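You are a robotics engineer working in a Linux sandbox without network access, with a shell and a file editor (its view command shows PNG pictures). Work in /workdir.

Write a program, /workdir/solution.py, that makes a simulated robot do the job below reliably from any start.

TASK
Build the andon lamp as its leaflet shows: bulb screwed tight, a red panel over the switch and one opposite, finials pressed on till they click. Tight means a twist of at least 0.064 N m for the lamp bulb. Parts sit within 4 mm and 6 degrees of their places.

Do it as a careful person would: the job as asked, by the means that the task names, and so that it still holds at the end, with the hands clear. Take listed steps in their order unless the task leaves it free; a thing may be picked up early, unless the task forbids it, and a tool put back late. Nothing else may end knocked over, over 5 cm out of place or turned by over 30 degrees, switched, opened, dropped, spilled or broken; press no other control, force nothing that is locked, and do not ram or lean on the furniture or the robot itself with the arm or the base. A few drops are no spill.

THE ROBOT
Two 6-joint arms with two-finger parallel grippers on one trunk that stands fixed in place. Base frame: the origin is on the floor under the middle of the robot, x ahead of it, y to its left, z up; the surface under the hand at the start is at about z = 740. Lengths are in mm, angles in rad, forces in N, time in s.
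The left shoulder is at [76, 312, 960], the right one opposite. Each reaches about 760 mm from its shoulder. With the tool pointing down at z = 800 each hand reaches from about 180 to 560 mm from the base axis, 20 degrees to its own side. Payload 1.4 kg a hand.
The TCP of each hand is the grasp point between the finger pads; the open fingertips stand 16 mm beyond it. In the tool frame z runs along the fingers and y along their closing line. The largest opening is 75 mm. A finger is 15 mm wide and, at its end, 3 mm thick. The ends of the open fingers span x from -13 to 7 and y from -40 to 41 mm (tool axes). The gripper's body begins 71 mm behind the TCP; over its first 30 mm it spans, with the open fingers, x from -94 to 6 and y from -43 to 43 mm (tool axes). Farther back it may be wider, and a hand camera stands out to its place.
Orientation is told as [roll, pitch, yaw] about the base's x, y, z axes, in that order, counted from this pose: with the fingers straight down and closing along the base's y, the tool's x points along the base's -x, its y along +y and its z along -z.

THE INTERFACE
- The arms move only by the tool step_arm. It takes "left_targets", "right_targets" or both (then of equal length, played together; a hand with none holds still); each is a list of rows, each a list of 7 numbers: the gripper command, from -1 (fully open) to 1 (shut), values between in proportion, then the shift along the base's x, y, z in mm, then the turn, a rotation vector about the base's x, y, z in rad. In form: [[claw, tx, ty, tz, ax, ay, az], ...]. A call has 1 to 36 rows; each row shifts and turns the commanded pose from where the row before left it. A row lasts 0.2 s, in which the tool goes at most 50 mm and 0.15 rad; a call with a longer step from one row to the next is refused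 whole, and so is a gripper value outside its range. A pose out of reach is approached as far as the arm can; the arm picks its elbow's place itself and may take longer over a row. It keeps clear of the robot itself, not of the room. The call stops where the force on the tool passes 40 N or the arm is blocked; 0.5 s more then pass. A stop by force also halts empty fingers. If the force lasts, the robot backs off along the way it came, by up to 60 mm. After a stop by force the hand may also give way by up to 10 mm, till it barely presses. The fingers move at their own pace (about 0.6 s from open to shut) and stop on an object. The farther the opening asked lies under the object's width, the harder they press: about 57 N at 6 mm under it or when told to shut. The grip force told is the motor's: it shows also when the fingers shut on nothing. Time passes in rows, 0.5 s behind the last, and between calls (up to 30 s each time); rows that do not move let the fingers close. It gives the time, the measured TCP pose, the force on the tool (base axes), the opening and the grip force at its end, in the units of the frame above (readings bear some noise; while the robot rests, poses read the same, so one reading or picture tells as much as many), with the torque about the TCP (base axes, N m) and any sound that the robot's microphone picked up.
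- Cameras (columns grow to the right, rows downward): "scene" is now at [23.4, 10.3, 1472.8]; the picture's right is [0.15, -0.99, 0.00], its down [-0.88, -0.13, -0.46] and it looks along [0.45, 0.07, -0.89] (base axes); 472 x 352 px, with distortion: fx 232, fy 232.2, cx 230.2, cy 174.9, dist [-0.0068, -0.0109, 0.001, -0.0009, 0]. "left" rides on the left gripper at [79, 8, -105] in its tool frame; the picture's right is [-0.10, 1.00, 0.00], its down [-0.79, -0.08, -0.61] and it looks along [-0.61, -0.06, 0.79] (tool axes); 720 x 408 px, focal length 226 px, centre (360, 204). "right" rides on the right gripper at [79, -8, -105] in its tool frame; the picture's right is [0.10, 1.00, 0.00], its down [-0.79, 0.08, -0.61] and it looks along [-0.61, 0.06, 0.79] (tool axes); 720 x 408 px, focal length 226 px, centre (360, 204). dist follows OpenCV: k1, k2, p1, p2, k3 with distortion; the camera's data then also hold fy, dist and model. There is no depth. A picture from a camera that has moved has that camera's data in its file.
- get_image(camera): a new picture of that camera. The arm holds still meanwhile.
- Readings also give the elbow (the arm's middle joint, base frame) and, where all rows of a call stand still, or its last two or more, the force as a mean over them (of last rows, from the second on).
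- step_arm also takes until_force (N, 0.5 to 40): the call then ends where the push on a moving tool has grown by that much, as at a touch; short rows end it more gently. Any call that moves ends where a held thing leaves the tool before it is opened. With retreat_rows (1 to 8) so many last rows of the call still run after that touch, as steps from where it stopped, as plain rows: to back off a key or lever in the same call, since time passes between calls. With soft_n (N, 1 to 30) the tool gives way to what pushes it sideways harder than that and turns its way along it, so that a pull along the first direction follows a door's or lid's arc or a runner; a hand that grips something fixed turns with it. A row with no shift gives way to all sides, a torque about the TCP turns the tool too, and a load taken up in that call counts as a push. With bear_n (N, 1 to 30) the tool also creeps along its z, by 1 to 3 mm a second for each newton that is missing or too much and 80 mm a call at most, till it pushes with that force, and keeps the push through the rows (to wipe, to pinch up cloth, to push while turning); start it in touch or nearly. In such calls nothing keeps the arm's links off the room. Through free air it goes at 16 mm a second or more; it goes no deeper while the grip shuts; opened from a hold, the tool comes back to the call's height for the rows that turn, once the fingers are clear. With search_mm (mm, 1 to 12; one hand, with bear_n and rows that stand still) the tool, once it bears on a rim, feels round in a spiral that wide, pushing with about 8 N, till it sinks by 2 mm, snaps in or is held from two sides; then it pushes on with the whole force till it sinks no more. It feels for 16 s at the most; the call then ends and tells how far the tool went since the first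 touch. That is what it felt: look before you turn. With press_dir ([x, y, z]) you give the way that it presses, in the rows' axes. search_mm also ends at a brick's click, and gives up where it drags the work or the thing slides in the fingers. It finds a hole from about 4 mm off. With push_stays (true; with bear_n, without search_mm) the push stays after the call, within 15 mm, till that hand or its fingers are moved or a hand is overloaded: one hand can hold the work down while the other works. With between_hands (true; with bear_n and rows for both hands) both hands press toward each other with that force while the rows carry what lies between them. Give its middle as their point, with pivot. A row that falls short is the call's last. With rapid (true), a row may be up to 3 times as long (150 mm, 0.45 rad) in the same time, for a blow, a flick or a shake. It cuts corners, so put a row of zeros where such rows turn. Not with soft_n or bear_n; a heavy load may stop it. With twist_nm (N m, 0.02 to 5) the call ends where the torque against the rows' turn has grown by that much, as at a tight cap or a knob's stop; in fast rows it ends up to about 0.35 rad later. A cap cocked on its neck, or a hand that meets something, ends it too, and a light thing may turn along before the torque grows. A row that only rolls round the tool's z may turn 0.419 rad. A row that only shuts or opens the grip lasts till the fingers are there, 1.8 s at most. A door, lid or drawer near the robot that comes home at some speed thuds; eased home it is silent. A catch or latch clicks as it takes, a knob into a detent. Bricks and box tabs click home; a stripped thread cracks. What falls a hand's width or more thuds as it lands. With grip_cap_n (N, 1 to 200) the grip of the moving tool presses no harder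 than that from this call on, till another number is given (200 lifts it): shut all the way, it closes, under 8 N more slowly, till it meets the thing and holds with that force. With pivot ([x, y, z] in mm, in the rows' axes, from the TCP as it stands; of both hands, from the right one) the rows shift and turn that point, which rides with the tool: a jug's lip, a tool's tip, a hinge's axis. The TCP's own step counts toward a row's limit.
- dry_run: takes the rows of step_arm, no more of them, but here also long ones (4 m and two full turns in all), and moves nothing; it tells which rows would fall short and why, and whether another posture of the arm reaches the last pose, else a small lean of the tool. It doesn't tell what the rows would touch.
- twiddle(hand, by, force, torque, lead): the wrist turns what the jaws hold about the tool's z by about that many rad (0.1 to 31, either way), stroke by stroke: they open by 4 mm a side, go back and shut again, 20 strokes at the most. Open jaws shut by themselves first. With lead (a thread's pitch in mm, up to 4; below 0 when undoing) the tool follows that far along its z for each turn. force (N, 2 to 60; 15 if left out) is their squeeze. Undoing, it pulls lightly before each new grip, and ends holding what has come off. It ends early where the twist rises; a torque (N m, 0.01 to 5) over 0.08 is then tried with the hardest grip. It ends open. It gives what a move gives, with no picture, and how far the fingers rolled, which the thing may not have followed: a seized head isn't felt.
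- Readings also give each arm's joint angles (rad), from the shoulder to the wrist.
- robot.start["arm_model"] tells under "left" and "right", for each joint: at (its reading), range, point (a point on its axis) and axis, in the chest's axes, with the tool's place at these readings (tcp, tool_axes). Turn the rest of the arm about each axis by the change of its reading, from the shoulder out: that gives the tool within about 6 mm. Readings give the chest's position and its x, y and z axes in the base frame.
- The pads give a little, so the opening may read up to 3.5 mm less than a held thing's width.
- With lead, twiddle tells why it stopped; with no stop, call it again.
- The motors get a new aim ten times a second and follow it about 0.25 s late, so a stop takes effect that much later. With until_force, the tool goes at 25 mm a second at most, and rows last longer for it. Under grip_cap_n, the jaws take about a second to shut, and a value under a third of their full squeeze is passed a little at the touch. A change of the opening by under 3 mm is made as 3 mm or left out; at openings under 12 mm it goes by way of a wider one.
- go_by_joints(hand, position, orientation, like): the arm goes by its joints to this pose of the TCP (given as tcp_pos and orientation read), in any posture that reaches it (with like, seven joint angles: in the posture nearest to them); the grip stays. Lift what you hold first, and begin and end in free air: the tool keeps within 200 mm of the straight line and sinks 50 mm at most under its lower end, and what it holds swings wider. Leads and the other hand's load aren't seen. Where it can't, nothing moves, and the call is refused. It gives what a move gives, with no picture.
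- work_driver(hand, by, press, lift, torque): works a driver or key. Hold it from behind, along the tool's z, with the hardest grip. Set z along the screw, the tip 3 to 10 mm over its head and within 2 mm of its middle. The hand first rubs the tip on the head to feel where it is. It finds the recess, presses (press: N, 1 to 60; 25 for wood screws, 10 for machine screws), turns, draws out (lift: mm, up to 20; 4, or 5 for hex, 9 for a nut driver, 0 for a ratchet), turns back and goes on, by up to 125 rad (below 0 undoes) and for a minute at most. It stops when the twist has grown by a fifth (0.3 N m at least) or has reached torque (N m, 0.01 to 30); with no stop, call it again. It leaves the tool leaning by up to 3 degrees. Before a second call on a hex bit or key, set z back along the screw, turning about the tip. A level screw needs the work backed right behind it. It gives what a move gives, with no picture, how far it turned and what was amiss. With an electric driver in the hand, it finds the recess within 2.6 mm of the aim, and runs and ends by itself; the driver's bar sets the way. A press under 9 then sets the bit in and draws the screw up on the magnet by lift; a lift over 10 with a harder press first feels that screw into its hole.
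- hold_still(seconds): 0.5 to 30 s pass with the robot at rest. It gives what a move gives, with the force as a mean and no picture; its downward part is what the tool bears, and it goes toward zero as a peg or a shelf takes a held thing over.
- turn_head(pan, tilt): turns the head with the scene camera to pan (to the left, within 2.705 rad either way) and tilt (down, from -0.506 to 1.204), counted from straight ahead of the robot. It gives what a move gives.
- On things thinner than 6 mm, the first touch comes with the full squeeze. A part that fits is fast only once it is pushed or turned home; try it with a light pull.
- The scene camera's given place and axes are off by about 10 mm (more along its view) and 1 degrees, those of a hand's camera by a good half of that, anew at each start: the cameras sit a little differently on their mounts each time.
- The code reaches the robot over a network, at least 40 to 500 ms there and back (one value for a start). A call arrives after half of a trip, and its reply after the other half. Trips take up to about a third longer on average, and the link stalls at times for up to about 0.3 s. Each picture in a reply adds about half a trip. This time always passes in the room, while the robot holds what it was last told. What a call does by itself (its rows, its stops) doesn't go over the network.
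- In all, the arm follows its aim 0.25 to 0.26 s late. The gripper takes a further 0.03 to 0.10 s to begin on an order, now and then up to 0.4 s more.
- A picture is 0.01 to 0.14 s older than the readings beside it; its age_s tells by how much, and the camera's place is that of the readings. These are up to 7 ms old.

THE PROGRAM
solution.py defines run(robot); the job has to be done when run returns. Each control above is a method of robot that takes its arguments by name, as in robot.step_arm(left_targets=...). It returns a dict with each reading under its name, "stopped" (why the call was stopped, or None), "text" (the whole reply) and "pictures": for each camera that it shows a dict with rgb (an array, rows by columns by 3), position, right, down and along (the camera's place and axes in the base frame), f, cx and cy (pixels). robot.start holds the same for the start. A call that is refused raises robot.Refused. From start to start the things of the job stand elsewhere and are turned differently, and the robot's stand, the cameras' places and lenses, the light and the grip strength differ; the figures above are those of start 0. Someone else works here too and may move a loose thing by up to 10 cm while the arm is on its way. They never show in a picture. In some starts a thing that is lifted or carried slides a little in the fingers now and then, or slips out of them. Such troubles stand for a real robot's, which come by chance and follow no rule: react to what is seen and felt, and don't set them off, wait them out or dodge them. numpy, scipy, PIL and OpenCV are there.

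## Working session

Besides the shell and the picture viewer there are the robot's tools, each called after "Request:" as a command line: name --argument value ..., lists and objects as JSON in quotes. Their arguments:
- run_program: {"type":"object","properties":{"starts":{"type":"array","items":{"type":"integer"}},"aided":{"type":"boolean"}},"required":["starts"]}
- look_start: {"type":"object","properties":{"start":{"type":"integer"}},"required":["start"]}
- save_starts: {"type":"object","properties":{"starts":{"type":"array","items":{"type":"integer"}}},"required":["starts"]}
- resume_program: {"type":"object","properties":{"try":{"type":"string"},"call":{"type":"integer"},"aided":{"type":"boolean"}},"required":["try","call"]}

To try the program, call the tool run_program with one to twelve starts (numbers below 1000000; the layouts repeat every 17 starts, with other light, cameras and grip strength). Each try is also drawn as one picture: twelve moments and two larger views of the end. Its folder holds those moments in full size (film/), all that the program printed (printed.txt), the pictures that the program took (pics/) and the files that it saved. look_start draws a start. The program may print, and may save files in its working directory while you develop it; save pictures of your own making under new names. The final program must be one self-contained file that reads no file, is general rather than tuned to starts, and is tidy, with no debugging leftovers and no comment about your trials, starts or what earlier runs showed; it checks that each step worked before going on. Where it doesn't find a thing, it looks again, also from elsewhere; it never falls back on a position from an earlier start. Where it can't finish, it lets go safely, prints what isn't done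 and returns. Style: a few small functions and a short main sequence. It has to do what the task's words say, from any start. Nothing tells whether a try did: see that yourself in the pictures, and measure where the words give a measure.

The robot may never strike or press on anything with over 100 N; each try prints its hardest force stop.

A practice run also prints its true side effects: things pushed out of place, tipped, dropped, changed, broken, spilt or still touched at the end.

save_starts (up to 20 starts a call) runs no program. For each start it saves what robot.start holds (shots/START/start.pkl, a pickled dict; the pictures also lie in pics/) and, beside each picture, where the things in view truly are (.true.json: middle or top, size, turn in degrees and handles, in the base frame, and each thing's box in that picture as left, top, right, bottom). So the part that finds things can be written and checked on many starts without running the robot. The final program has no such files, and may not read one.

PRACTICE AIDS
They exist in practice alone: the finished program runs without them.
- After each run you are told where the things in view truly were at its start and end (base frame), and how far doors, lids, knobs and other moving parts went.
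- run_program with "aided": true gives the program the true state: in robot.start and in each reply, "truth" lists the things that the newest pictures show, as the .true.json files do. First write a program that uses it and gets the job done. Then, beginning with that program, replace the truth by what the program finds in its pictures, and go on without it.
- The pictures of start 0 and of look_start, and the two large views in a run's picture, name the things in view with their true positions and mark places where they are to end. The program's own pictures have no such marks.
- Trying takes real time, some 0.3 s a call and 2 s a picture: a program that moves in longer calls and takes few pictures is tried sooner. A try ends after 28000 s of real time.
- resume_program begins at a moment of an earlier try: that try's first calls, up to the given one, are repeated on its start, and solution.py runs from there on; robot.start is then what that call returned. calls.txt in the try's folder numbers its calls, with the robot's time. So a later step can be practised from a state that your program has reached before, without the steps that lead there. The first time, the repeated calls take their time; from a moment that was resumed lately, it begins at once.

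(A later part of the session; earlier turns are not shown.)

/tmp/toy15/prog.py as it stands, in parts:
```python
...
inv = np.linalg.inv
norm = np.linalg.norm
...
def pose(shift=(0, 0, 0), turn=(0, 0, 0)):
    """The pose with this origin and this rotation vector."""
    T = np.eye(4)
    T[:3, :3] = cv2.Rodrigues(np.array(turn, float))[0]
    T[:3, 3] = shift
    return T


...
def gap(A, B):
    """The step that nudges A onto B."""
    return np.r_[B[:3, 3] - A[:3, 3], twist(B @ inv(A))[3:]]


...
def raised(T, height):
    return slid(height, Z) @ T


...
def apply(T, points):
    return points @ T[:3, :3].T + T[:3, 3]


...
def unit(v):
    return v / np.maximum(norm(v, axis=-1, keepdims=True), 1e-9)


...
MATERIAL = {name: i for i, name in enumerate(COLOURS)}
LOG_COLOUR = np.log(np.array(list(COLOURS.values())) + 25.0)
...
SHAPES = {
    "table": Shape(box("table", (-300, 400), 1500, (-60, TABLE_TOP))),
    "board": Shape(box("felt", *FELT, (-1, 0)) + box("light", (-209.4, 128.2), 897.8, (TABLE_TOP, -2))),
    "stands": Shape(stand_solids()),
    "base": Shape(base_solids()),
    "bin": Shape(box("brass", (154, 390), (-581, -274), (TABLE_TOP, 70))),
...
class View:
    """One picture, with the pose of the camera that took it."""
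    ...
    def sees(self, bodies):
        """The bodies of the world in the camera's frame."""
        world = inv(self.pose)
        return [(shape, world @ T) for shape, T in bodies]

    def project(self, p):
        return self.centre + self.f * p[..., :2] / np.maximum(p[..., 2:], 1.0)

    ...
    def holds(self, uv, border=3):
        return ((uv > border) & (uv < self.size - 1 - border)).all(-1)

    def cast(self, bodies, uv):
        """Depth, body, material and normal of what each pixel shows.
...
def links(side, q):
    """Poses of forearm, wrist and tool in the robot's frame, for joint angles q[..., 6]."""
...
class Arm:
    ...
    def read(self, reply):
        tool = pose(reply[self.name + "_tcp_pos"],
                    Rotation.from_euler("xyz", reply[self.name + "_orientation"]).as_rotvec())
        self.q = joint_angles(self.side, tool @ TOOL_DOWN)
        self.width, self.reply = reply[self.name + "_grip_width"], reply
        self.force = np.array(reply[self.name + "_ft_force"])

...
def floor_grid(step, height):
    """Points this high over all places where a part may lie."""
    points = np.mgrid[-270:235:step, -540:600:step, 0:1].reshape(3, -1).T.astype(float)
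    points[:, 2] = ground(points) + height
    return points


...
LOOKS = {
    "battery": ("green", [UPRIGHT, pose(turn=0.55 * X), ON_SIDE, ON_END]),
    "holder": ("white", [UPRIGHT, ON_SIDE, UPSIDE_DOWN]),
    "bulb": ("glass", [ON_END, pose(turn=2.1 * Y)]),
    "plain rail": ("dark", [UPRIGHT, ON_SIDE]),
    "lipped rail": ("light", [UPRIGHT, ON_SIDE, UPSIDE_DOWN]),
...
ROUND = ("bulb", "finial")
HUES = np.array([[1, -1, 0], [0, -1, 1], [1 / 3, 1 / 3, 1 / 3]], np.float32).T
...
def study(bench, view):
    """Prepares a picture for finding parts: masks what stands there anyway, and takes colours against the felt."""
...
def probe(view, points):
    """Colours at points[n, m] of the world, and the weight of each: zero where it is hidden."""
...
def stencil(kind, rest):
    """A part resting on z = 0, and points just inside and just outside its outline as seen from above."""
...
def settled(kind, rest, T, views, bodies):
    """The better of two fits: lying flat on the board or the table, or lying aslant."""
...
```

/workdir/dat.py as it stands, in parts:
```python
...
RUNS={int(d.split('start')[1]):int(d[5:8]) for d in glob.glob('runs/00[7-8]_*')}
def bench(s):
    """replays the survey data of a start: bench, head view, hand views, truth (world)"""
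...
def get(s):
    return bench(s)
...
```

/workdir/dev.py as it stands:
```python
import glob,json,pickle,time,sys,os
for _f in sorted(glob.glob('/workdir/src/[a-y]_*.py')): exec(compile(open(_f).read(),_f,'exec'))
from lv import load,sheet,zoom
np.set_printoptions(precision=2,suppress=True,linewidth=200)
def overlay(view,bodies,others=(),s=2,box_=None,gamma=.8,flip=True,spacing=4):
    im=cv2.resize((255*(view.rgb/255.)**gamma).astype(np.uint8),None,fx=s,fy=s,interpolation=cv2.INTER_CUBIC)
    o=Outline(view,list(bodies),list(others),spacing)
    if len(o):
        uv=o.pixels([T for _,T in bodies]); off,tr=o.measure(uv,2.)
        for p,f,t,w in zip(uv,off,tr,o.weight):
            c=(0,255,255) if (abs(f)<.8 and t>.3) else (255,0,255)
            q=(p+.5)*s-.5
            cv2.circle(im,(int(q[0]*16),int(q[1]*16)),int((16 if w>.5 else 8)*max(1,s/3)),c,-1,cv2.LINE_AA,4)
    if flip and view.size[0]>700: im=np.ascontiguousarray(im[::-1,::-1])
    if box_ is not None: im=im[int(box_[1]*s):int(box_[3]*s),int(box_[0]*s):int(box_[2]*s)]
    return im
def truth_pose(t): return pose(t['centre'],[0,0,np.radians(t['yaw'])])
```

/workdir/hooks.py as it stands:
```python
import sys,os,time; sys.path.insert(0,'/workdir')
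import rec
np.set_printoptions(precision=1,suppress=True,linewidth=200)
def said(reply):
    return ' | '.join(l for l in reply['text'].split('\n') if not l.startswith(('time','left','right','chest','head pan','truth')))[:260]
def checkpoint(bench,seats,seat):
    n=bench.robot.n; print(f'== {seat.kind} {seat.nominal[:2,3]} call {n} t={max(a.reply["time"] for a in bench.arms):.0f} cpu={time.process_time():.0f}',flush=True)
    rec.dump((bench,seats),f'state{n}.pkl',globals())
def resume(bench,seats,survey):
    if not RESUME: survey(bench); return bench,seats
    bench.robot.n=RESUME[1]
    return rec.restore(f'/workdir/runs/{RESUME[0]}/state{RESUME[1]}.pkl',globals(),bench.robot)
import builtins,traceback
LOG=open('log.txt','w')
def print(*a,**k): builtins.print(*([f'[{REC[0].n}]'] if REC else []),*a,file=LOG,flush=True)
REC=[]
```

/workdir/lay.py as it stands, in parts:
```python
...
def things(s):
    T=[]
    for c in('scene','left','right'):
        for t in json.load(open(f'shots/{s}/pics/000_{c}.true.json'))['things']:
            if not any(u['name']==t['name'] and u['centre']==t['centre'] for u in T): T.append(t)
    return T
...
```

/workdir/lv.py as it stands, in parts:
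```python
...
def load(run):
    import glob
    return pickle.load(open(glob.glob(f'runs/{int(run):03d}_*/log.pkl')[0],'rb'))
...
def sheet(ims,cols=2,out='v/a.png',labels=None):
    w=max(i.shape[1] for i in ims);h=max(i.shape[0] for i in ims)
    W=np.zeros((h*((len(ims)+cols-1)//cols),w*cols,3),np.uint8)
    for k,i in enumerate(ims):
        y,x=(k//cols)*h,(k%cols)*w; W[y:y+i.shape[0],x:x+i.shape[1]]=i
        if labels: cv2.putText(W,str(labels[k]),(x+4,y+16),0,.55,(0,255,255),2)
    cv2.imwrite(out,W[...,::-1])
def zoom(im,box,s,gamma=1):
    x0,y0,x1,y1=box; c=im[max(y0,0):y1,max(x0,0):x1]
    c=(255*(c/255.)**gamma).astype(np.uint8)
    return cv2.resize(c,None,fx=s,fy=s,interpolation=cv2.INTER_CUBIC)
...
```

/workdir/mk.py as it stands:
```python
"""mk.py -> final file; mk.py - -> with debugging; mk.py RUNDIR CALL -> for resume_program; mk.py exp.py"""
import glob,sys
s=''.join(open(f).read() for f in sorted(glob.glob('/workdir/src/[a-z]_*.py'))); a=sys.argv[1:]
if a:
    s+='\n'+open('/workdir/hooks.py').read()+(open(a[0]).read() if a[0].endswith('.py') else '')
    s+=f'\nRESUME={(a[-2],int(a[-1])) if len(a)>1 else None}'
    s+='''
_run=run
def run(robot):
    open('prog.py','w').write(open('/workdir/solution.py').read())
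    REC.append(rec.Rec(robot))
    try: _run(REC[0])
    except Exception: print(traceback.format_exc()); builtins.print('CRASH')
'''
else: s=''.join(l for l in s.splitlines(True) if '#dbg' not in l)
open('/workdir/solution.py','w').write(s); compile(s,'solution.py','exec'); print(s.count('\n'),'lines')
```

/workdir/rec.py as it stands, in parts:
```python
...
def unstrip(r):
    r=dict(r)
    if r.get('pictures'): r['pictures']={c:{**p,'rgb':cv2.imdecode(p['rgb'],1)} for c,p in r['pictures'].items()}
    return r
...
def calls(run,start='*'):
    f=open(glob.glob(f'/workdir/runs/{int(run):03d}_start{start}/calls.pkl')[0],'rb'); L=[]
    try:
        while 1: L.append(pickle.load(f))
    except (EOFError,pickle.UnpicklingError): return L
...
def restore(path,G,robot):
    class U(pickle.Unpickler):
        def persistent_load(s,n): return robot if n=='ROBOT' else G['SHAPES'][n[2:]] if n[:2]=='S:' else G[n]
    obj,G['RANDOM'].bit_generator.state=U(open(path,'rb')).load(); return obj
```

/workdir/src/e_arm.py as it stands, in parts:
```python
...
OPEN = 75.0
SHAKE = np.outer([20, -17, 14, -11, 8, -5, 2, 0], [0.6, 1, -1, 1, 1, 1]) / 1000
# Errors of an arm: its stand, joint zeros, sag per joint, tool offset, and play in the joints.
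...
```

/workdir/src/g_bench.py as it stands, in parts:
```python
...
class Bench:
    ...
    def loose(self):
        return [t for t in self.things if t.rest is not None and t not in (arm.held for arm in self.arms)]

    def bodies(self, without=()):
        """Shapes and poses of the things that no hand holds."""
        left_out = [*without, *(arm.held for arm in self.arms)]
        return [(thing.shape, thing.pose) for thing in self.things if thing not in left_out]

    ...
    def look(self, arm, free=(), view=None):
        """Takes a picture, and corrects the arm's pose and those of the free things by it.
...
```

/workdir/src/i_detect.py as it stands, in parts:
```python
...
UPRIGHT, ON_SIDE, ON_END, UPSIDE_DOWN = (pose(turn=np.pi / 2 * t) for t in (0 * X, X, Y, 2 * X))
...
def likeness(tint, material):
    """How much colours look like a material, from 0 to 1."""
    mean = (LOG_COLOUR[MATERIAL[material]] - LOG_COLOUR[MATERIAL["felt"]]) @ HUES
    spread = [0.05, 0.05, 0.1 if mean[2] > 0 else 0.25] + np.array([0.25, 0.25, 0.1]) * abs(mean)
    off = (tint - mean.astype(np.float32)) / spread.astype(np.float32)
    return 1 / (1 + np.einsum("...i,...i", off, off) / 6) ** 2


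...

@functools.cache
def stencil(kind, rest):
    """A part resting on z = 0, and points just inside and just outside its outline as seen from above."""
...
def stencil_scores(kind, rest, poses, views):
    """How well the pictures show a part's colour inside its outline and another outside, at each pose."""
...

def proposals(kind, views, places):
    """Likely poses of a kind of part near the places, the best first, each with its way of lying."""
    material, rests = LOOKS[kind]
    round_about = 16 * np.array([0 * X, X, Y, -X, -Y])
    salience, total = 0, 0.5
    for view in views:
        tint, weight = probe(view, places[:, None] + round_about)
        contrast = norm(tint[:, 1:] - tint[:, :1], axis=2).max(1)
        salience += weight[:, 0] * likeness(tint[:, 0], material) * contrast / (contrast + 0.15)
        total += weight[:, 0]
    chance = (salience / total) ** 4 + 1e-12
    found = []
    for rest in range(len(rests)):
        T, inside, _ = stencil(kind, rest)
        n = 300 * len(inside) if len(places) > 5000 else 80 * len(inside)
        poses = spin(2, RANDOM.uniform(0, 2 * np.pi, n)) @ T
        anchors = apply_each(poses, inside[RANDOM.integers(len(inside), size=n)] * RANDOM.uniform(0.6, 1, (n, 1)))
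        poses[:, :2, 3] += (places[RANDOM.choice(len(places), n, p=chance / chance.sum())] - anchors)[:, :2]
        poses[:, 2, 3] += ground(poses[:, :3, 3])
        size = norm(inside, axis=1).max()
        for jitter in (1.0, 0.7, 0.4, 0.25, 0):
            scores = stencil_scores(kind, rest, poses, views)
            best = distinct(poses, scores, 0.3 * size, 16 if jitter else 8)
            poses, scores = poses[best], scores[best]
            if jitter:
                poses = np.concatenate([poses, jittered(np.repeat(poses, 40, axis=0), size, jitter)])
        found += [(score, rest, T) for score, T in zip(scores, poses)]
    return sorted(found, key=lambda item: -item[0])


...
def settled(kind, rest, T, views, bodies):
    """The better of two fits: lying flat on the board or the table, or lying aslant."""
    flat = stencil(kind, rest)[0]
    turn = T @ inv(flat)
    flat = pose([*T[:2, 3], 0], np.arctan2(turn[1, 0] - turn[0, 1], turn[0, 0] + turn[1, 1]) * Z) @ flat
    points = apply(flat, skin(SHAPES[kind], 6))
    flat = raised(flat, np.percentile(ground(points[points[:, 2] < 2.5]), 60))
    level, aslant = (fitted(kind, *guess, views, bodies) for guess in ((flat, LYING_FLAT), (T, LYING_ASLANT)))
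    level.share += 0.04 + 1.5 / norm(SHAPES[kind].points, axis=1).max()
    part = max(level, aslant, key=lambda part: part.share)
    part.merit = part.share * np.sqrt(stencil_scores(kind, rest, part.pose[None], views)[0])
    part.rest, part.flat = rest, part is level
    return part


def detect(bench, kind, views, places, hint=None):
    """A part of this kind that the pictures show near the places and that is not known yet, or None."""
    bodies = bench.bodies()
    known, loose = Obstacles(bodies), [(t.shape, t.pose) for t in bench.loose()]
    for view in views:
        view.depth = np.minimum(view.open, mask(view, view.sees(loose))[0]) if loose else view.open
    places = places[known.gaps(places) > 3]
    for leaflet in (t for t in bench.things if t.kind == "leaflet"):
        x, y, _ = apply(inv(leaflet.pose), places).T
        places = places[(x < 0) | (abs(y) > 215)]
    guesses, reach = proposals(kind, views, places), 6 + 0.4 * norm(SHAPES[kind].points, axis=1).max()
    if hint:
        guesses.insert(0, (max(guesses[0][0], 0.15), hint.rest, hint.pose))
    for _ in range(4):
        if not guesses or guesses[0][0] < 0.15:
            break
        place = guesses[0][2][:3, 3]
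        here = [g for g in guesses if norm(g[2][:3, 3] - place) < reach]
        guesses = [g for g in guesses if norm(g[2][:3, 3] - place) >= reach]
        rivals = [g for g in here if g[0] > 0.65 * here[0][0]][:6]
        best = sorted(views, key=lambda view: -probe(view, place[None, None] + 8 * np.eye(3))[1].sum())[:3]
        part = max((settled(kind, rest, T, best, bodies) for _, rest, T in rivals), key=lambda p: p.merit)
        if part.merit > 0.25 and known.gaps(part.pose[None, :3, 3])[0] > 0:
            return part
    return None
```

View /workdir/v/a.png

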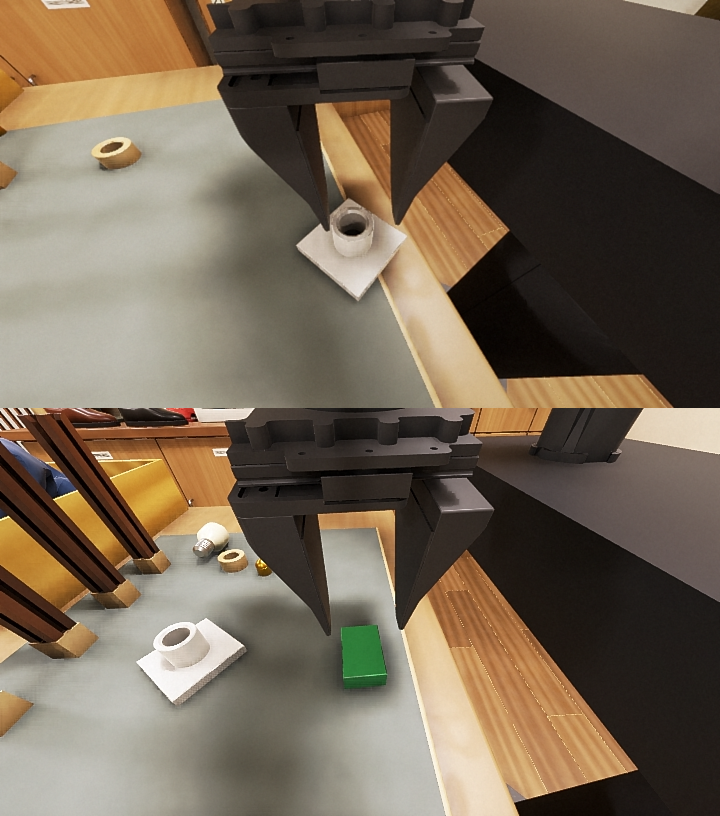

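Request:
run_program --starts '[15,1]' --aided true

```text
start 15: the program ran to its end; ended at 299 s after 86 calls; force stops 0; side effects: none; picture: runs/012_start15/film.png
truly, at the start (base frame, mm): battery pack middle [337.0, -113.0, 759.0], turned -64.0 degrees; bulb holder middle [242.0, -82.0, 766.0], turned -60.0 degrees; lamp post middle [515.0, -70.0, 839.0], turned -90.0 degrees; red lamp panel middle [283.0, 270.0, 813.0], turned -90.0 degrees; plain rail middle [390.0, 375.0, 756.0], turned 0.0 degrees; lamp post middle [515.0, -130.0, 839.0], turned -90.0 degrees; cream lamp panel middle [353.0, 270.0, 813.0], turned -90.0 degrees; plain rail middle [390.0, 420.0, 756.0], turned 0.0 degrees; lamp post middle [515.0, -190.0, 839.0], turned -90.0 degrees; red lamp panel middle [423.0, 270.0, 813.0], turned -90.0 degrees; lipped rail middle [509.0, 482.0, 762.0], turned 89.0 degrees; lamp post middle [515.0, -250.0, 839.0], turned -90.0 degrees; cream lamp panel middle [493.0, 270.0, 813.0], turned -90.0 degrees; lipped rail middle [388.0, 608.0, 751.0], turned -66.0 degrees; lamp bulb middle [255.0, -203.0, 767.0], turned -61.0 degrees; brass finial middle [265.0, 106.0, 760.0], turned 139.0 degrees
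truly, at the end (base frame, mm): battery pack middle [337.0, -113.0, 759.0], turned -64.0 degrees; bulb holder middle [242.0, -82.0, 766.0], turned -60.0 degrees; lamp post middle [515.0, -70.0, 839.0], turned -90.0 degrees; red lamp panel middle [283.0, 270.0, 813.0], turned -90.0 degrees; plain rail middle [390.0, 375.0, 756.0], turned 0.0 degrees; lamp post middle [515.0, -130.0, 839.0], turned -90.0 degrees; cream lamp panel middle [353.0, 270.0, 813.0], turned -90.0 degrees; plain rail middle [390.0, 420.0, 756.0], turned 0.0 degrees; lamp post middle [515.0, -190.0, 839.0], turned -90.0 degrees; red lamp panel middle [423.0, 270.0, 813.0], turned -90.0 degrees; lipped rail middle [509.0, 482.0, 762.0], turned 89.0 degrees; lamp post middle [515.0, -250.0, 839.0], turned -90.0 degrees; cream lamp panel middle [493.0, 270.0, 813.0], turned -90.0 degrees; lipped rail middle [388.0, 608.0, 751.0], turned -66.0 degrees; lamp bulb middle [255.0, -203.0, 767.0], turned -61.0 degrees; brass finial middle [265.0, 106.0, 760.0], turned 139.0 degrees

start 1: the program ran to its end; ended at 278 s after 86 calls; force stops 0; side effects: none; picture: runs/012_start1/film.png
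truly, at the start (base frame, mm): battery pack middle [628.0, 41.0, 755.0], turned 91.0 degrees; bulb holder middle [306.0, -199.0, 766.0], turned -123.0 degrees; lamp post middle [565.0, -170.0, 839.0], turned -90.0 degrees; red lamp panel middle [333.0, 170.0, 813.0], turned -90.0 degrees; plain rail middle [389.0, 271.0, 756.0], turned -12.0 degrees; lamp post middle [565.0, -230.0, 839.0], turned -90.0 degrees; cream lamp panel middle [403.0, 170.0, 813.0], turned -90.0 degrees; plain rail middle [359.0, 419.0, 756.0], turned 172.0 degrees; lamp post middle [565.0, -290.0, 839.0], turned -90.0 degrees; red lamp panel middle [473.0, 170.0, 813.0], turned -90.0 degrees; lipped rail middle [563.0, 358.0, 762.0], turned -75.0 degrees; lamp post middle [565.0, -350.0, 839.0], turned -90.0 degrees; cream lamp panel middle [543.0, 170.0, 813.0], turned -90.0 degrees; lipped rail middle [427.0, 502.0, 751.0], turned -21.0 degrees; lamp bulb middle [326.0, -284.0, 767.0], turned 55.0 degrees; brass finial middle [448.0, 146.0, 760.0], turned 93.0 degrees
truly, at the end (base frame, mm): battery pack middle [628.0, 41.0, 755.0], turned 91.0 degrees; bulb holder middle [306.0, -199.0, 766.0], turned -123.0 degrees; lamp post middle [565.0, -170.0, 839.0], turned -90.0 degrees; red lamp panel middle [333.0, 170.0, 813.0], turned -90.0 degrees; plain rail middle [389.0, 271.0, 756.0], turned -12.0 degrees; lamp post middle [565.0, -230.0, 839.0], turned -90.0 degrees; cream lamp panel middle [403.0, 170.0, 813.0], turned -90.0 degrees; plain rail middle [359.0, 419.0, 756.0], turned 172.0 degrees; lamp post middle [565.0, -290.0, 839.0], turned -90.0 degrees; red lamp panel middle [473.0, 170.0, 813.0], turned -90.0 degrees; lipped rail middle [563.0, 358.0, 762.0], turned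 -75.0 degrees; lamp post middle [565.0, -350.0, 839.0], turned -90.0 degrees; cream lamp panel middle [543.0, 170.0, 813.0], turned -90.0 degrees; lipped rail middle [427.0, 502.0, 751.0], turned -21.0 degrees; lamp bulb middle [326.0, -284.0, 767.0], turned 55.0 degrees; brass finial middle [555.0, -260.0, 760.0], turned 177.0 degrees
```

```bash
cd /workdir && cat > t17.py <<'E'
from dev import *
np.set_printoptions(precision=1)
for f in sorted(glob.glob('runs/012_*/log.pkl')):
    L=pickle.load(open(f,'rb'))
    for name in('left','right'):
      for t in (0,-.6):
        side=1 if name=='left' else -1; o=f'{f[5:16]} {name[0]} {t}'
        for k in 'ABCD':
            R=[l for l in L if l[:3]==(name,t,k)]; sg=np.array([l[3] for l in R[:4]]); lag=np.array([l[4]-l[5] for l in R[:4]])*1000
            P=links(side,np.array([l[5] for l in R]))[2][:,:3,3]
            o+=f' |{k} {(lag*sg).mean(0).round().astype(int)} sd{norm(P[:4,:2].std(0)):.1f},{P[:4,2].std():.1f} ex{norm(P[4]-P[3]):.1f}'
        print(o,lag.mean(0).round())
E
python t17.py
cat > t20.py <<'E'
from dat import *
def state(run,s,n,upto):
    """bench at checkpoint n, arms read at call upto, and that call's picture"""
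    C=rec.calls(run,s); b,seats=rec.restore(glob.glob(f'runs/{int(run):03d}_start{s}/state{n}.pkl')[0],globals(),types.SimpleNamespace(start=rec.unstrip(C[0][2])))
    r=rec.unstrip(C[upto][2])
    for a in b.arms: a.read(r)
    cam=C[upto][1]['camera']; return b,seats,b.arms[cam=='right'],View(r['pictures'][cam])
if __name__=='__main__':
  ims=[]
  for s,n,u,k in((15,82,84,'holder'),(11,49,52,'battery'),(15,36,39,'battery')):
    b,seats,a,v=state(11,s,n,u); b.look(a,view=v); study(b,v); p=[t for t in b.things if t.kind==k][0]; b.things.remove(p); v.depth=v.open
    q=settled(k,0,p.pose,[v],b.bodies()); t,w=probe(v,apply(q.pose,stencil(k,0)[1])[None]); print(k,v.quality,q.share,q.merit,q.flat,gap(p.pose,q.pose),t[0].mean(0),(LOG_COLOUR[MATERIAL[LOOKS[k][0]]]-LOG_COLOUR[MATERIAL['felt']])@HUES,(w>0).mean())
    ims.append(overlay(v,v.sees([(q.shape,q.pose)]),v.sees(b.bodies())+v.others,4,(290,170,430,310)))
  sheet(ims,3)
E
python t20.py
```

```text
012_start1/ l 0 |A [ 0  1  0  0  1 -2] sd1.0,0.9 ex0.6 |B [ 1 -1  2 -1  1  2] sd0.5,0.3 ex1.5 |C [ 0  0  0 -2  1  0] sd0.7,0.5 ex2.6 |D [ 0  0  0 -1 -1  0] sd0.6,0.3 ex1.4 [ 1. -2.  4. -1.  1.  3.]
012_start1/ l -0.6 |A [ 1  5  0 -2  1  0] sd0.6,3.7 ex1.6 |B [ 0  2  5 -2 -1  0] sd0.5,1.8 ex3.7 |C [ 0  2 -3  0  0  0] sd0.7,0.9 ex2.6 |D [ 1  4 -2  0  0  0] sd0.7,2.4 ex0.6 [  2. -17.  21. -10.   3.   6.]
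012_start1/ r 0 |A [1 5 0 2 1 1] sd1.0,1.3 ex0.6 |B [ 1 -1  0  1  1  1] sd0.5,0.5 ex0.7 |C [-2  0 -1  1 -2  0] sd0.5,0.2 ex1.0 |D [ 1  0 -2  1  0 -1] sd0.6,0.4 ex0.7 [ 1. -3.  4. -5.  1.  2.]
012_start1/ r -0.6 |A [ 0  6  3  3 -1  1] sd0.4,3.5 ex1.7 |B [ 0  0  8 -4  0  1] sd0.5,2.9 ex1.6 |C [ 2  1  4 -2  1  0] sd1.2,2.2 ex1.3 |D [ 1  3 -4  4  0  0] sd0.9,1.2 ex1.2 [  2. -16.  20. -12.   4.   7.]
012_start15 l 0 |A [2 2 2 0 2 1] sd0.9,0.8 ex1.0 |B [1 1 0 2 1 0] sd0.5,0.2 ex1.7 |C [ 0  0 -2  0  0 -1] sd0.7,0.3 ex2.7 |D [ 0  0 -2 -2 -1  0] sd0.7,0.5 ex0.9 [-0. -3.  3. -2.  0.  5.]
012_start15 l -0.6 |A [0 8 2 3 1 0] sd0.3,3.8 ex1.9 |B [ 1  1  2  2  1 -1] sd0.5,0.8 ex0.9 |C [ 1 -1  1 -2  1 -2] sd1.1,1.4 ex4.3 |D [ 0  2  1 -2  1  1] sd0.3,1.6 ex1.1 [  2. -16.  22. -14.   2.   7.]
012_start15 r 0 |A [ 2  2  1 -1  1  1] sd0.4,0.5 ex0.3 |B [ 0  1  2 -1  0  0] sd0.6,0.4 ex2.0 |C [ 0  0 -2  0  0  1] sd0.6,0.3 ex1.9 |D [ 2 -1 -1  0  1 -1] sd0.7,0.3 ex0.3 [ 0. -4.  5. -5. -0.  2.]
012_start15 r -0.6 |A [ 0  3 -2 -1  1 -1] sd0.7,2.4 ex0.6 |B [-1  2 -1 -1  0  0] sd0.7,1.1 ex3.7 |C [-1  0  4  0  1  0] sd1.3,2.2 ex3.2 |D [0 4 5 0 1 0] sd0.7,2.3 ex1.6 [  1. -13.  20. -13.   4.   6.]Traceback (most recent call last):
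  File "/workdir/t20.py", line 11, in <module>
    b,seats,a,v=state(11,s,n,u); b.look(a,view=v); study(b,v); p=[t for t in b.things if t.kind==k][0]; b.things.remove(p); v.depth=v.open
                ~~~~~^^^^^^^^^^
  File "/workdir/t20.py", line 6, in state
    for a in b.arms: a.read(r)
                     ~~~~~~^^^
  File "/workdir/src/e_arm.py", line 59, in read
    tool = pose(reply[self.name + "_tcp_pos"],
                ~~~~~^^^^^^^^^^^^^^^^^^^^^^^^
KeyError: 'left_tcp_pos'
```

```bash
cd /workdir && sed -i 's/\[0.6, 1, -1, 1, 1, 1\]) \/ 1000/[0.6, 1.7, -1.2, 1.2, 1, 0.9]) \/ 1000/' src/e_arm.py && sed -i "s/    for a in b.arms: a.read(r)/    for a in b.arms: a.read([c[2] for c in C[:upto] if 'left_tcp_pos' in c[2]][-1])/" t20.py && python t20.py
```

```text
holder 0.6740101688054303 0.5637161603535692 0.28386659344367315 False [ 1.2   3.3   3.31 -0.    0.01 -0.01] [0.05 0.01 0.01] [-0.01  0.06  0.3 ] 0.9583333333333334
battery 0.7334389273508305 0.691099648528935 0.21052324708946926 True [-0.39  1.11 -0.11  0.   -0.   -0.  ] [-0.76 -0.54 -0.69] [-0.54 -0.33 -0.09] 1.0
battery 0.7476654837296038 0.6869019723993632 0.27293749856122723 False [ 0.34 -0.7  -0.24 -0.    0.   -0.01] [-0.75 -0.52 -0.51] [-0.54 -0.33 -0.09] 1.0
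```

View /workdir/v/a.png

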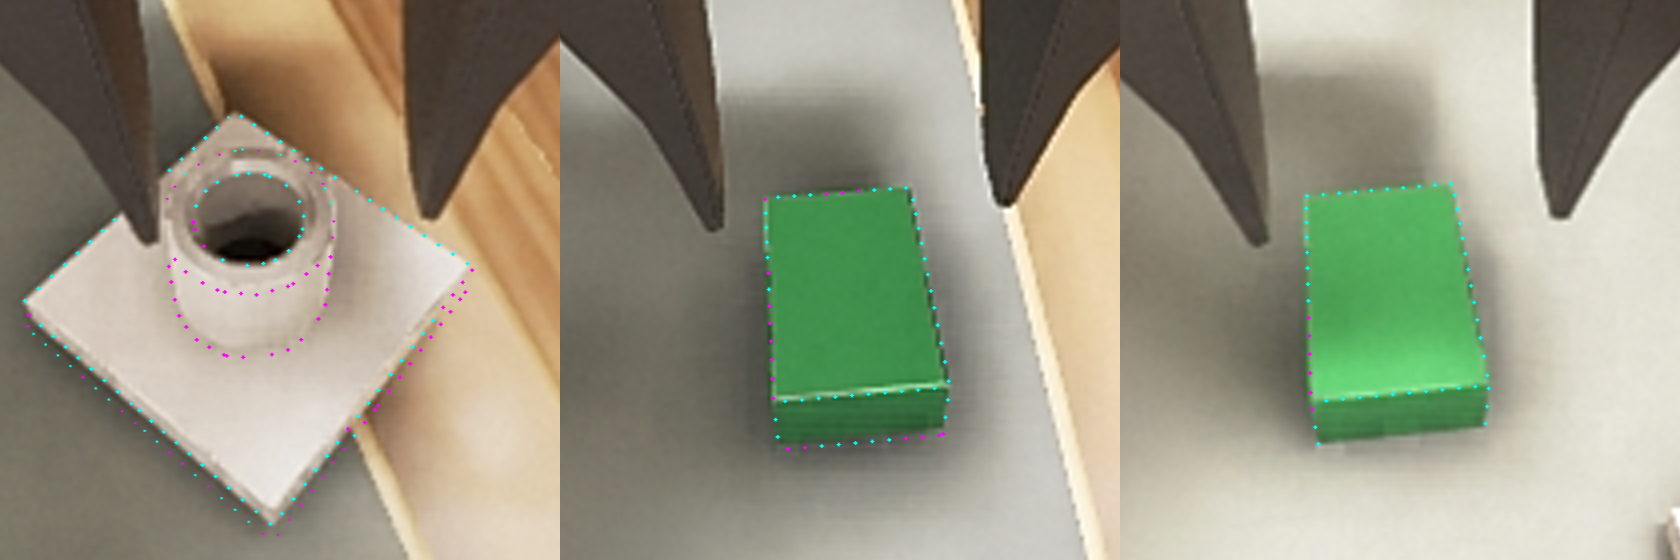

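```bash
cd /workdir && cat > t21.py <<'E'
from dat import *
import collections
S=collections.defaultdict(list); DATA=[]
for s in sorted(RUNS):
    b,hv,V,truth=bench(s); views=[study(b,v) for v in [hv]+[v for v in V if v.placed]]
    for v in views: v.depth=v.open
    for k,p,yaw,tilt in truth:
        if k not in LOOKS or k=='post' or 'panel' in k or (tilt not in(0,90)): continue
        T=pose(p,np.radians(yaw)*Z)@pose(turn=np.radians(tilt)*(X if 'rail' in k else Y)); rest={'bulb':0}.get(k,int(tilt==90))
        if k in ROUND and tilt==90: pts=p+np.array([[0,0,1],[.3,0,.9],[-.3,0,.9],[0,.3,.9],[0,-.3,.9]])*(16 if k=='bulb' else 7)
        else: pts=apply(T,stencil(k,rest)[1])
        for v in views:
            t,w=probe(v,pts[None]); m=w[0]>.6
            if m.mean()>.6: S[k].append(np.median(t[0][m],0))
for k,v in S.items():
    v=np.array(v); print(k,len(v),'model',(LOG_COLOUR[MATERIAL[LOOKS[k][0]]]-LOG_COLOUR[MATERIAL['felt']])@HUES,'p5',np.percentile(v,5,0),'med',np.median(v,0),'p95',np.percentile(v,95,0))
print(LOG_COLOUR[MATERIAL['felt']])
E
python t21.py
```

```text
holder 39 model [-0.01  0.06  0.3 ] p5 [-0.09  0.01  0.11] med [-0.01  0.05  0.28] p95 [0.03 0.09 0.39]
plain rail 67 model [ 0.31 -0.16 -0.27] p5 [ 0.15 -0.26 -0.58] med [ 0.33 -0.17 -0.33] p95 [ 0.4  -0.06 -0.03]
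lipped rail 59 model [ 0.03 -0.1   0.22] p5 [ 0.   -0.26  0.06] med [ 0.05 -0.13  0.17] p95 [ 0.1  -0.05  0.33]
bulb 26 model [-0.01  0.03  0.28] p5 [-0.09 -0.07  0.1 ] med [-0.    0.04  0.24] p95 [0.05 0.09 0.49]
finial 97 model [ 0.17 -0.63 -0.2 ] p5 [ 0.1  -0.84 -0.57] med [ 0.17 -0.54 -0.24] p95 [ 0.3  -0.28 -0.01]
battery 44 model [-0.54 -0.33 -0.09] p5 [-0.68 -0.47 -0.51] med [-0.52 -0.33 -0.13] p95 [-0.34 -0.16  0.05]
[5.31 5.29 5.21]
```

```bash
cd /workdir && python - <<'E'
def sub(f,a,b,c=1):
    s=open(f).read(); assert a in s,(f,a); open(f,'w').write(s.replace(a,b,c))
sub('src/i_detect.py','''    off = (tint - mean.astype(np.float32)) / spread.astype(np.float32)
''','''    off = (tint - mean.astype(np.float32)) / spread.astype(np.float32)
    off[..., 2] *= np.where(off[..., 2] < 0, 0.7, 1).astype(np.float32)
''')
sub('src/i_detect.py','''        if part.merit > 0.25 and known''','''        if (part.merit > 0.25 or hint and part.share > 0.45 and part.merit > 0.12) and known''')
E
cat >> t20.py <<'E'
E
cat > dbg.py <<'E'
from dat import *
def rd(run,s): return glob.glob(f'/workdir/runs/{int(run):03d}_start{s}')[0]
def states(run,s): return sorted(int(f.split('state')[1][:-4]) for f in glob.glob(rd(run,s)+'/state*.pkl'))
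def restore(run,s,n,C): return rec.restore(rd(run,s)+f'/state{n}.pkl',globals(),types.SimpleNamespace(start=rec.unstrip(C[0][2])))
def view_at(b,C,u):
    for a in b.arms: a.read([c[2] for c in C[:u] if 'left_tcp_pos' in c[2]][-1])
    cam=C[u][1]['camera']; return b.arms[cam=='right'],View(rec.unstrip(C[u][2])['pictures'][cam])
def survey_views(run,s):
    C=rec.calls(run,s); n=states(run,s)[0]; b,_=restore(run,s,n,C); b.found=b.loose(); b.things=[t for t in b.things if t not in b.found]; V=[]
    for u in range(6,n+1):
        if C[u][0]=='get_image' and C[u][1]['camera']!='scene':
            a,v=view_at(b,C,u); b.look(a,view=v); v.n=u
            if v.placed: V.append(study(b,v))
    return b,V
def pics(run,s,ns,cols=2,scale=1,box=None):
    C=rec.calls(run,s); ims=[]
    for n in ns:
        while C[n][0]!='get_image': n+=1
        im=list(rec.unstrip(C[n][2])['pictures'].values())[0]['rgb']; im=np.ascontiguousarray(im[::-1,::-1] if im.shape[1]>700 else im)
        ims.append(zoom(im,box or (0,0,9999,9999),scale,.8))
    sheet(ims,cols,labels=ns)
def crop(v,p,r,s=200):
    c=apply(inv(v.pose),np.array(p,float)); uv=v.project(c); r=r*v.f/max(c[2],1)
    return cv2.warpAffine(v.rgb,np.array([[-2*r/s,0,uv[0]+r],[0,-2*r/s,uv[1]+r]]),(s,s),flags=cv2.INTER_CUBIC|cv2.WARP_INVERSE_MAP) if c[2]>20 and v.holds(uv) else None
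E
cat > t22.py <<'E'
from dbg import *
b,V=survey_views(11,11); p=np.array([19,-388,16.]); ims=[]
for v in V:
    v.depth=v.open; im=crop(v,p,60)
    if im is not None: ims.append(im); print(v.n,round(v.quality,2),probe(v,p[None,None]+10*Z))
sheet(ims,6)
for rest,yaw in((0,66),(0,246)):
    T=pose(p,np.radians(yaw)*Z)@ON_END; best=sorted(V,key=lambda view:-probe(view,p[None,None]+8*np.eye(3))[1].sum())[:3]
    q=settled('bulb',0,T,best,b.bodies()); print(q.share,q.merit,q.pose[:3,3],stencil_scores('bulb',0,q.pose[None],V))
print([(round(s,2),r,T[:3,3].round()) for s,r,T in proposals('bulb',V,floor_grid(4,10))[:6]])
E
python t22.py
```

```text
7 0.76 (array([[[-0.01,  0.02,  0.31]]], dtype=float32), array([[0.38]], dtype=float32))
12 0.74 (array([[[-0.05,  0.1 ,  0.24]]], dtype=float32), array([[0.86]], dtype=float32))
14 0.7 (array([[[-0.03,  0.07,  0.04]]], dtype=float32), array([[0.69]], dtype=float32))
16 0.73 (array([[[-0.04,  0.1 ,  0.26]]], dtype=float32), array([[0.83]], dtype=float32))
19 0.83 (array([[[-0.02,  0.05,  0.33]]], dtype=float32), array([[0.48]], dtype=float32))
21 0.66 (array([[[-0.01,  0.04,  0.3 ]]], dtype=float32), array([[0.39]], dtype=float32))
23 0.74 (array([[[-0.01,  0.03,  0.31]]], dtype=float32), array([[0.34]], dtype=float32))
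25 0.6 (array([[[ 0.1 , -0.03, -1.06]]], dtype=float32), array([[0.]], dtype=float32))
27 0.75 (array([[[-0.01,  0.05,  0.43]]], dtype=float32), array([[0.8]], dtype=float32))
32 0.66 (array([[[-0.04,  0.07,  0.1 ]]], dtype=float32), array([[1.13]], dtype=float32))
34 0.65 (array([[[-0.05,  0.1 ,  0.22]]], dtype=float32), array([[0.88]], dtype=float32))
42 0.76 (array([[[-0.07,  0.11,  0.39]]], dtype=float32), array([[1.02]], dtype=float32))
47 0.65 (array([[[-0.02,  0.04,  0.6 ]]], dtype=float32), array([[0.66]], dtype=float32))
0.24898515075711353 0.1087886220541998 [  15.13 -387.03   16.14] [0.21]
0.37654780248914443 0.1844605425409697 [  21.06 -388.53   16.16] [0.26]
[(np.float32(0.37), 0, array([228., 329.,   6.])), (np.float32(0.36), 0, array([221., 329.,   5.])), (np.float32(0.36), 0, array([240., 330.,   3.])), (np.float32(0.33), 0, array([212., 325.,   5.])), (np.float32(0.33), 1, array([  16., -384.,   20.])), (np.float32(0.32), 0, array([199., 325.,   7.]))]
```

View /workdir/v/a.png

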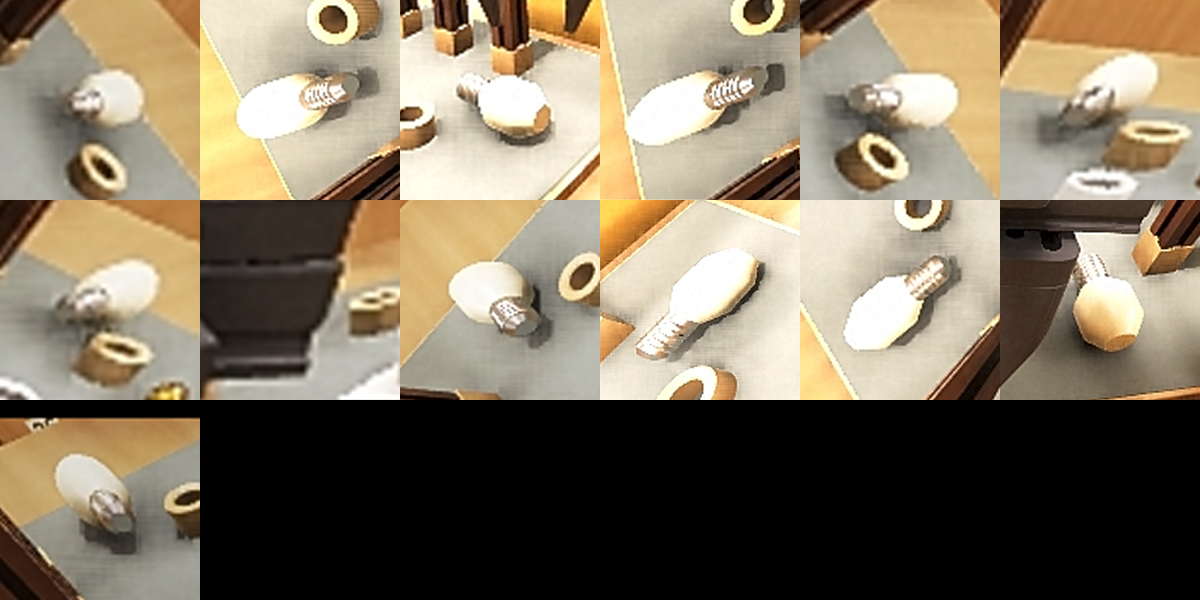

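```bash
cd /workdir && python - <<'E'
def sub(f,a,b,c=1):
    s=open(f).read(); assert a in s,(f,a); open(f,'w').write(s.replace(a,b,c))
f='src/i_detect.py'
s=open(f).read()
i=s.index('@functools.cache\ndef stencil'); j=s.index('def proposals')
s=s[:i]+'''def resting(kind, rest):
    """A part lying on z = 0 in one of its ways."""
    T = LOOKS[kind][1][rest]
    return raised(T, -apply(T, SHAPES[kind].points)[:, 2].min())


@functools.cache
def stencil(kind, rest):
    """Points of a part just inside and just outside its outline as seen from above; of a round part, from the side."""
    T = ON_END if kind in ROUND else LOOKS[kind][1][rest]
    above = View(dict(f=9000, cx=100.5, cy=100.5, rgb=np.zeros((201, 201, 3)),
                      right=X, down=-Y, along=-Z, position=9000 * Z))
    uv = np.mgrid[:201, :201][::-1].reshape(2, -1).T
    depth = above.cast([(SHAPES[kind], inv(above.pose) @ T)], uv)[0].reshape(201, 201)
    inset = cv2.distanceTransform((depth < 9100).astype(np.uint8), cv2.DIST_L2, 5)
    ring = cv2.findContours((inset > 3).astype(np.uint8), cv2.RETR_EXTERNAL, cv2.CHAIN_APPROX_NONE)[0][0][:, 0]
    count = 12 + len(ring) // 16
    u, v = ring[np.arange(count) * len(ring) // count].T
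    dv, du = np.gradient(cv2.GaussianBlur(inset, (0, 0), 1.5))
    inside = np.c_[u - 100, 100 - v, (9000 - depth[v, u]) * (kind not in ROUND)]
    outside = inside + 7 * unit(np.c_[-du[v, u], dv[v, u], np.zeros(count)])
    return apply(inv(T), inside), apply(inv(T), outside)


def stencil_scores(kind, rest, poses, views):
    """How well the pictures show a part's colour inside its outline and another outside, at each pose."""
    inside, outside = stencil(kind, rest)
    axes, places = poses[:, :3, :3].transpose(0, 2, 1).copy(), poses[:, None, :3, 3]
    score, total = 0, 0.5 * len(inside)
    for view in views:
        if kind in ROUND:
            axes[:, 1] = unit(np.cross(axes[:, 2], places[:, 0] - view.pose[:3, 3]))
        (a, weight), (b, _) = probe(view, inside @ axes + places), probe(view, outside @ axes + places)
        contrast, like = np.sqrt(np.einsum("...i,...i", a - b, a - b)), likeness(a, LOOKS[kind][0])
        if kind == "bulb":
            like = np.where(inside[:, 2] < -12, likeness(a, "steel"), like)
        score += (weight * like * contrast / (contrast + 0.15)).sum(1)
        total += weight.sum(1)
    return score / total


'''+s[j:]
s=s.replace("T, inside, _ = stencil(kind, rest)","T, inside = resting(kind, rest), stencil(kind, rest)[0]").replace("flat = stencil(kind, rest)[0]","flat = resting(kind, rest)")
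open(f,'w').write(s)
E
cat >> t22.py <<'E'
ims=[]
for v in V:
    if v.n in(32,42,34,27):
        uv=v.project(apply(inv(v.pose),p)); x,y=720-uv[0],408-uv[1]
        ims.append(overlay(v,v.sees([(q.shape,q.pose)]),v.sees(b.bodies())+v.others,3.5,(max(x-50,0),max(y-50,0),x+50,y+50),spacing=3))
sheet(ims,4)
E
python t22.py | tail -3; cat bundle.py | head -40
```

```text
0.24898515075711353 0.0801373923911586 [  15.13 -387.03   16.14] [0.11]
0.37654780248914443 0.17090688147172173 [  21.06 -388.53   16.16] [0.26]
[(np.float32(0.28), 0, array([200., 316.,   2.])), (np.float32(0.28), 1, array([  19., -385.,   25.])), (np.float32(0.28), 0, array([ -26., -196.,   14.])), (np.float32(0.28), 1, array([ -32., -222.,   20.])), (np.float32(0.27), 0, array([ -34., -191.,   17.])), (np.float32(0.27), 0, array([ -48., -200.,   15.]))]
from dev import *
def assoc(solids,local):
    V=np.concatenate([p for _,p in solids]); I=[];o=0
    for _,p in solids:
        h=ConvexHull(p); I+=[(o+s[a],o+s[b]) for s in h.simplices for a,b in((0,1),(1,2),(0,2))]; o+=len(p)
    I=np.unique(np.sort(I,1),axis=0); a=V[I[:,0]]; d=V[I[:,1]]-a
    t=np.clip(((local[:,None]-a)*d).sum(2)/np.maximum((d*d).sum(1),1e-9),0,1)
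    k=norm(local[:,None]-a-t[...,None]*d,axis=2).argmin(1)
    return I[k,0],I[k,1],t[np.arange(len(k)),k]
def bundle(views,build,P,sig,scene,x,xsig,xidx,reaches=(4,3,2,2,1.5),others=None,spacing=4,verbose=True):
    """build(P)->{name:solids}; scene(i,x)->[(name,T in cam)]; xidx[i]= indices of x used by view i"""
    names=[k for k in P if sig.get(k,0)>0]; P0=dict(P); P=dict(P); x=x.copy(); n=len(names)
    for reach in reaches:
        S=build(P); Sh={k:Shape(s) for k,s in S.items()}; V={k:np.concatenate([p for _,p in s]) for k,s in S.items()}
        dV={k:[] for k in S}
        for nm in names:
            S2=build({**P,nm:P[nm]+.01})
            for k in S: dV[k].append((np.concatenate([p for _,p in S2[k]])-V[k])*100)
        Js=[];R=[];Wt=[]
        for i,v in enumerate(views):
            sc=scene(i,x); o=Outline(v,[(Sh[k],T) for k,T in sc],others(i,x) if others else [],spacing)
            if len(o)<3: continue
            Ts=[T for _,T in sc]; uv=o.pixels(Ts); off,tr=o.measure(uv,reach); J=np.zeros((len(o),n+len(x)))
            for j in xidx[i]:
                x2=x.copy(); x2[j]+=.01*xsig[j]; J[:,n+j]=((o.pixels([T for _,T in scene(i,x2)])-uv)*o.normal).sum(1)/(.01*xsig[j])
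            if n:
              loc=o.local.copy(); G=np.zeros((len(o),3))
              for a in range(3): o.local=loc+.01*np.eye(3)[a]; G[:,a]=((o.pixels(Ts)-uv)*o.normal).sum(1)*100
              o.local=loc
              for b,(k,_) in enumerate(sc):
                m=o.body==b
                if not m.any(): continue
                D=np.array(dV[k])
                if not D.any(): continue
                a,c,t=assoc(S[k],loc[m]); J[m,:n]=np.einsum('pnk,nk->np',D[:,a]*(1-t)[:,None]+D[:,c]*t[:,None],G[m])
            Js.append(J);R.append(off);Wt.append(tr*o.weight)
        J=np.concatenate(Js);R=np.concatenate(R);Wt=np.concatenate(Wt)
        s=np.r_[[sig[k] for k in names],xsig]; cur=np.r_[[P[k]-P0[k] for k in names],x]; step=np.zeros(len(s))
        for sc_ in reach*np.array([.8,.5,.4,.3]):
            w=Wt/(1+((R-J@step)/sc_)**2)**2/.7**2; H=np.diag(1/s**2)+J.T@(w[:,None]*J); step=np.linalg.solve(H,J.T@(w*R)-cur/s**2)
```

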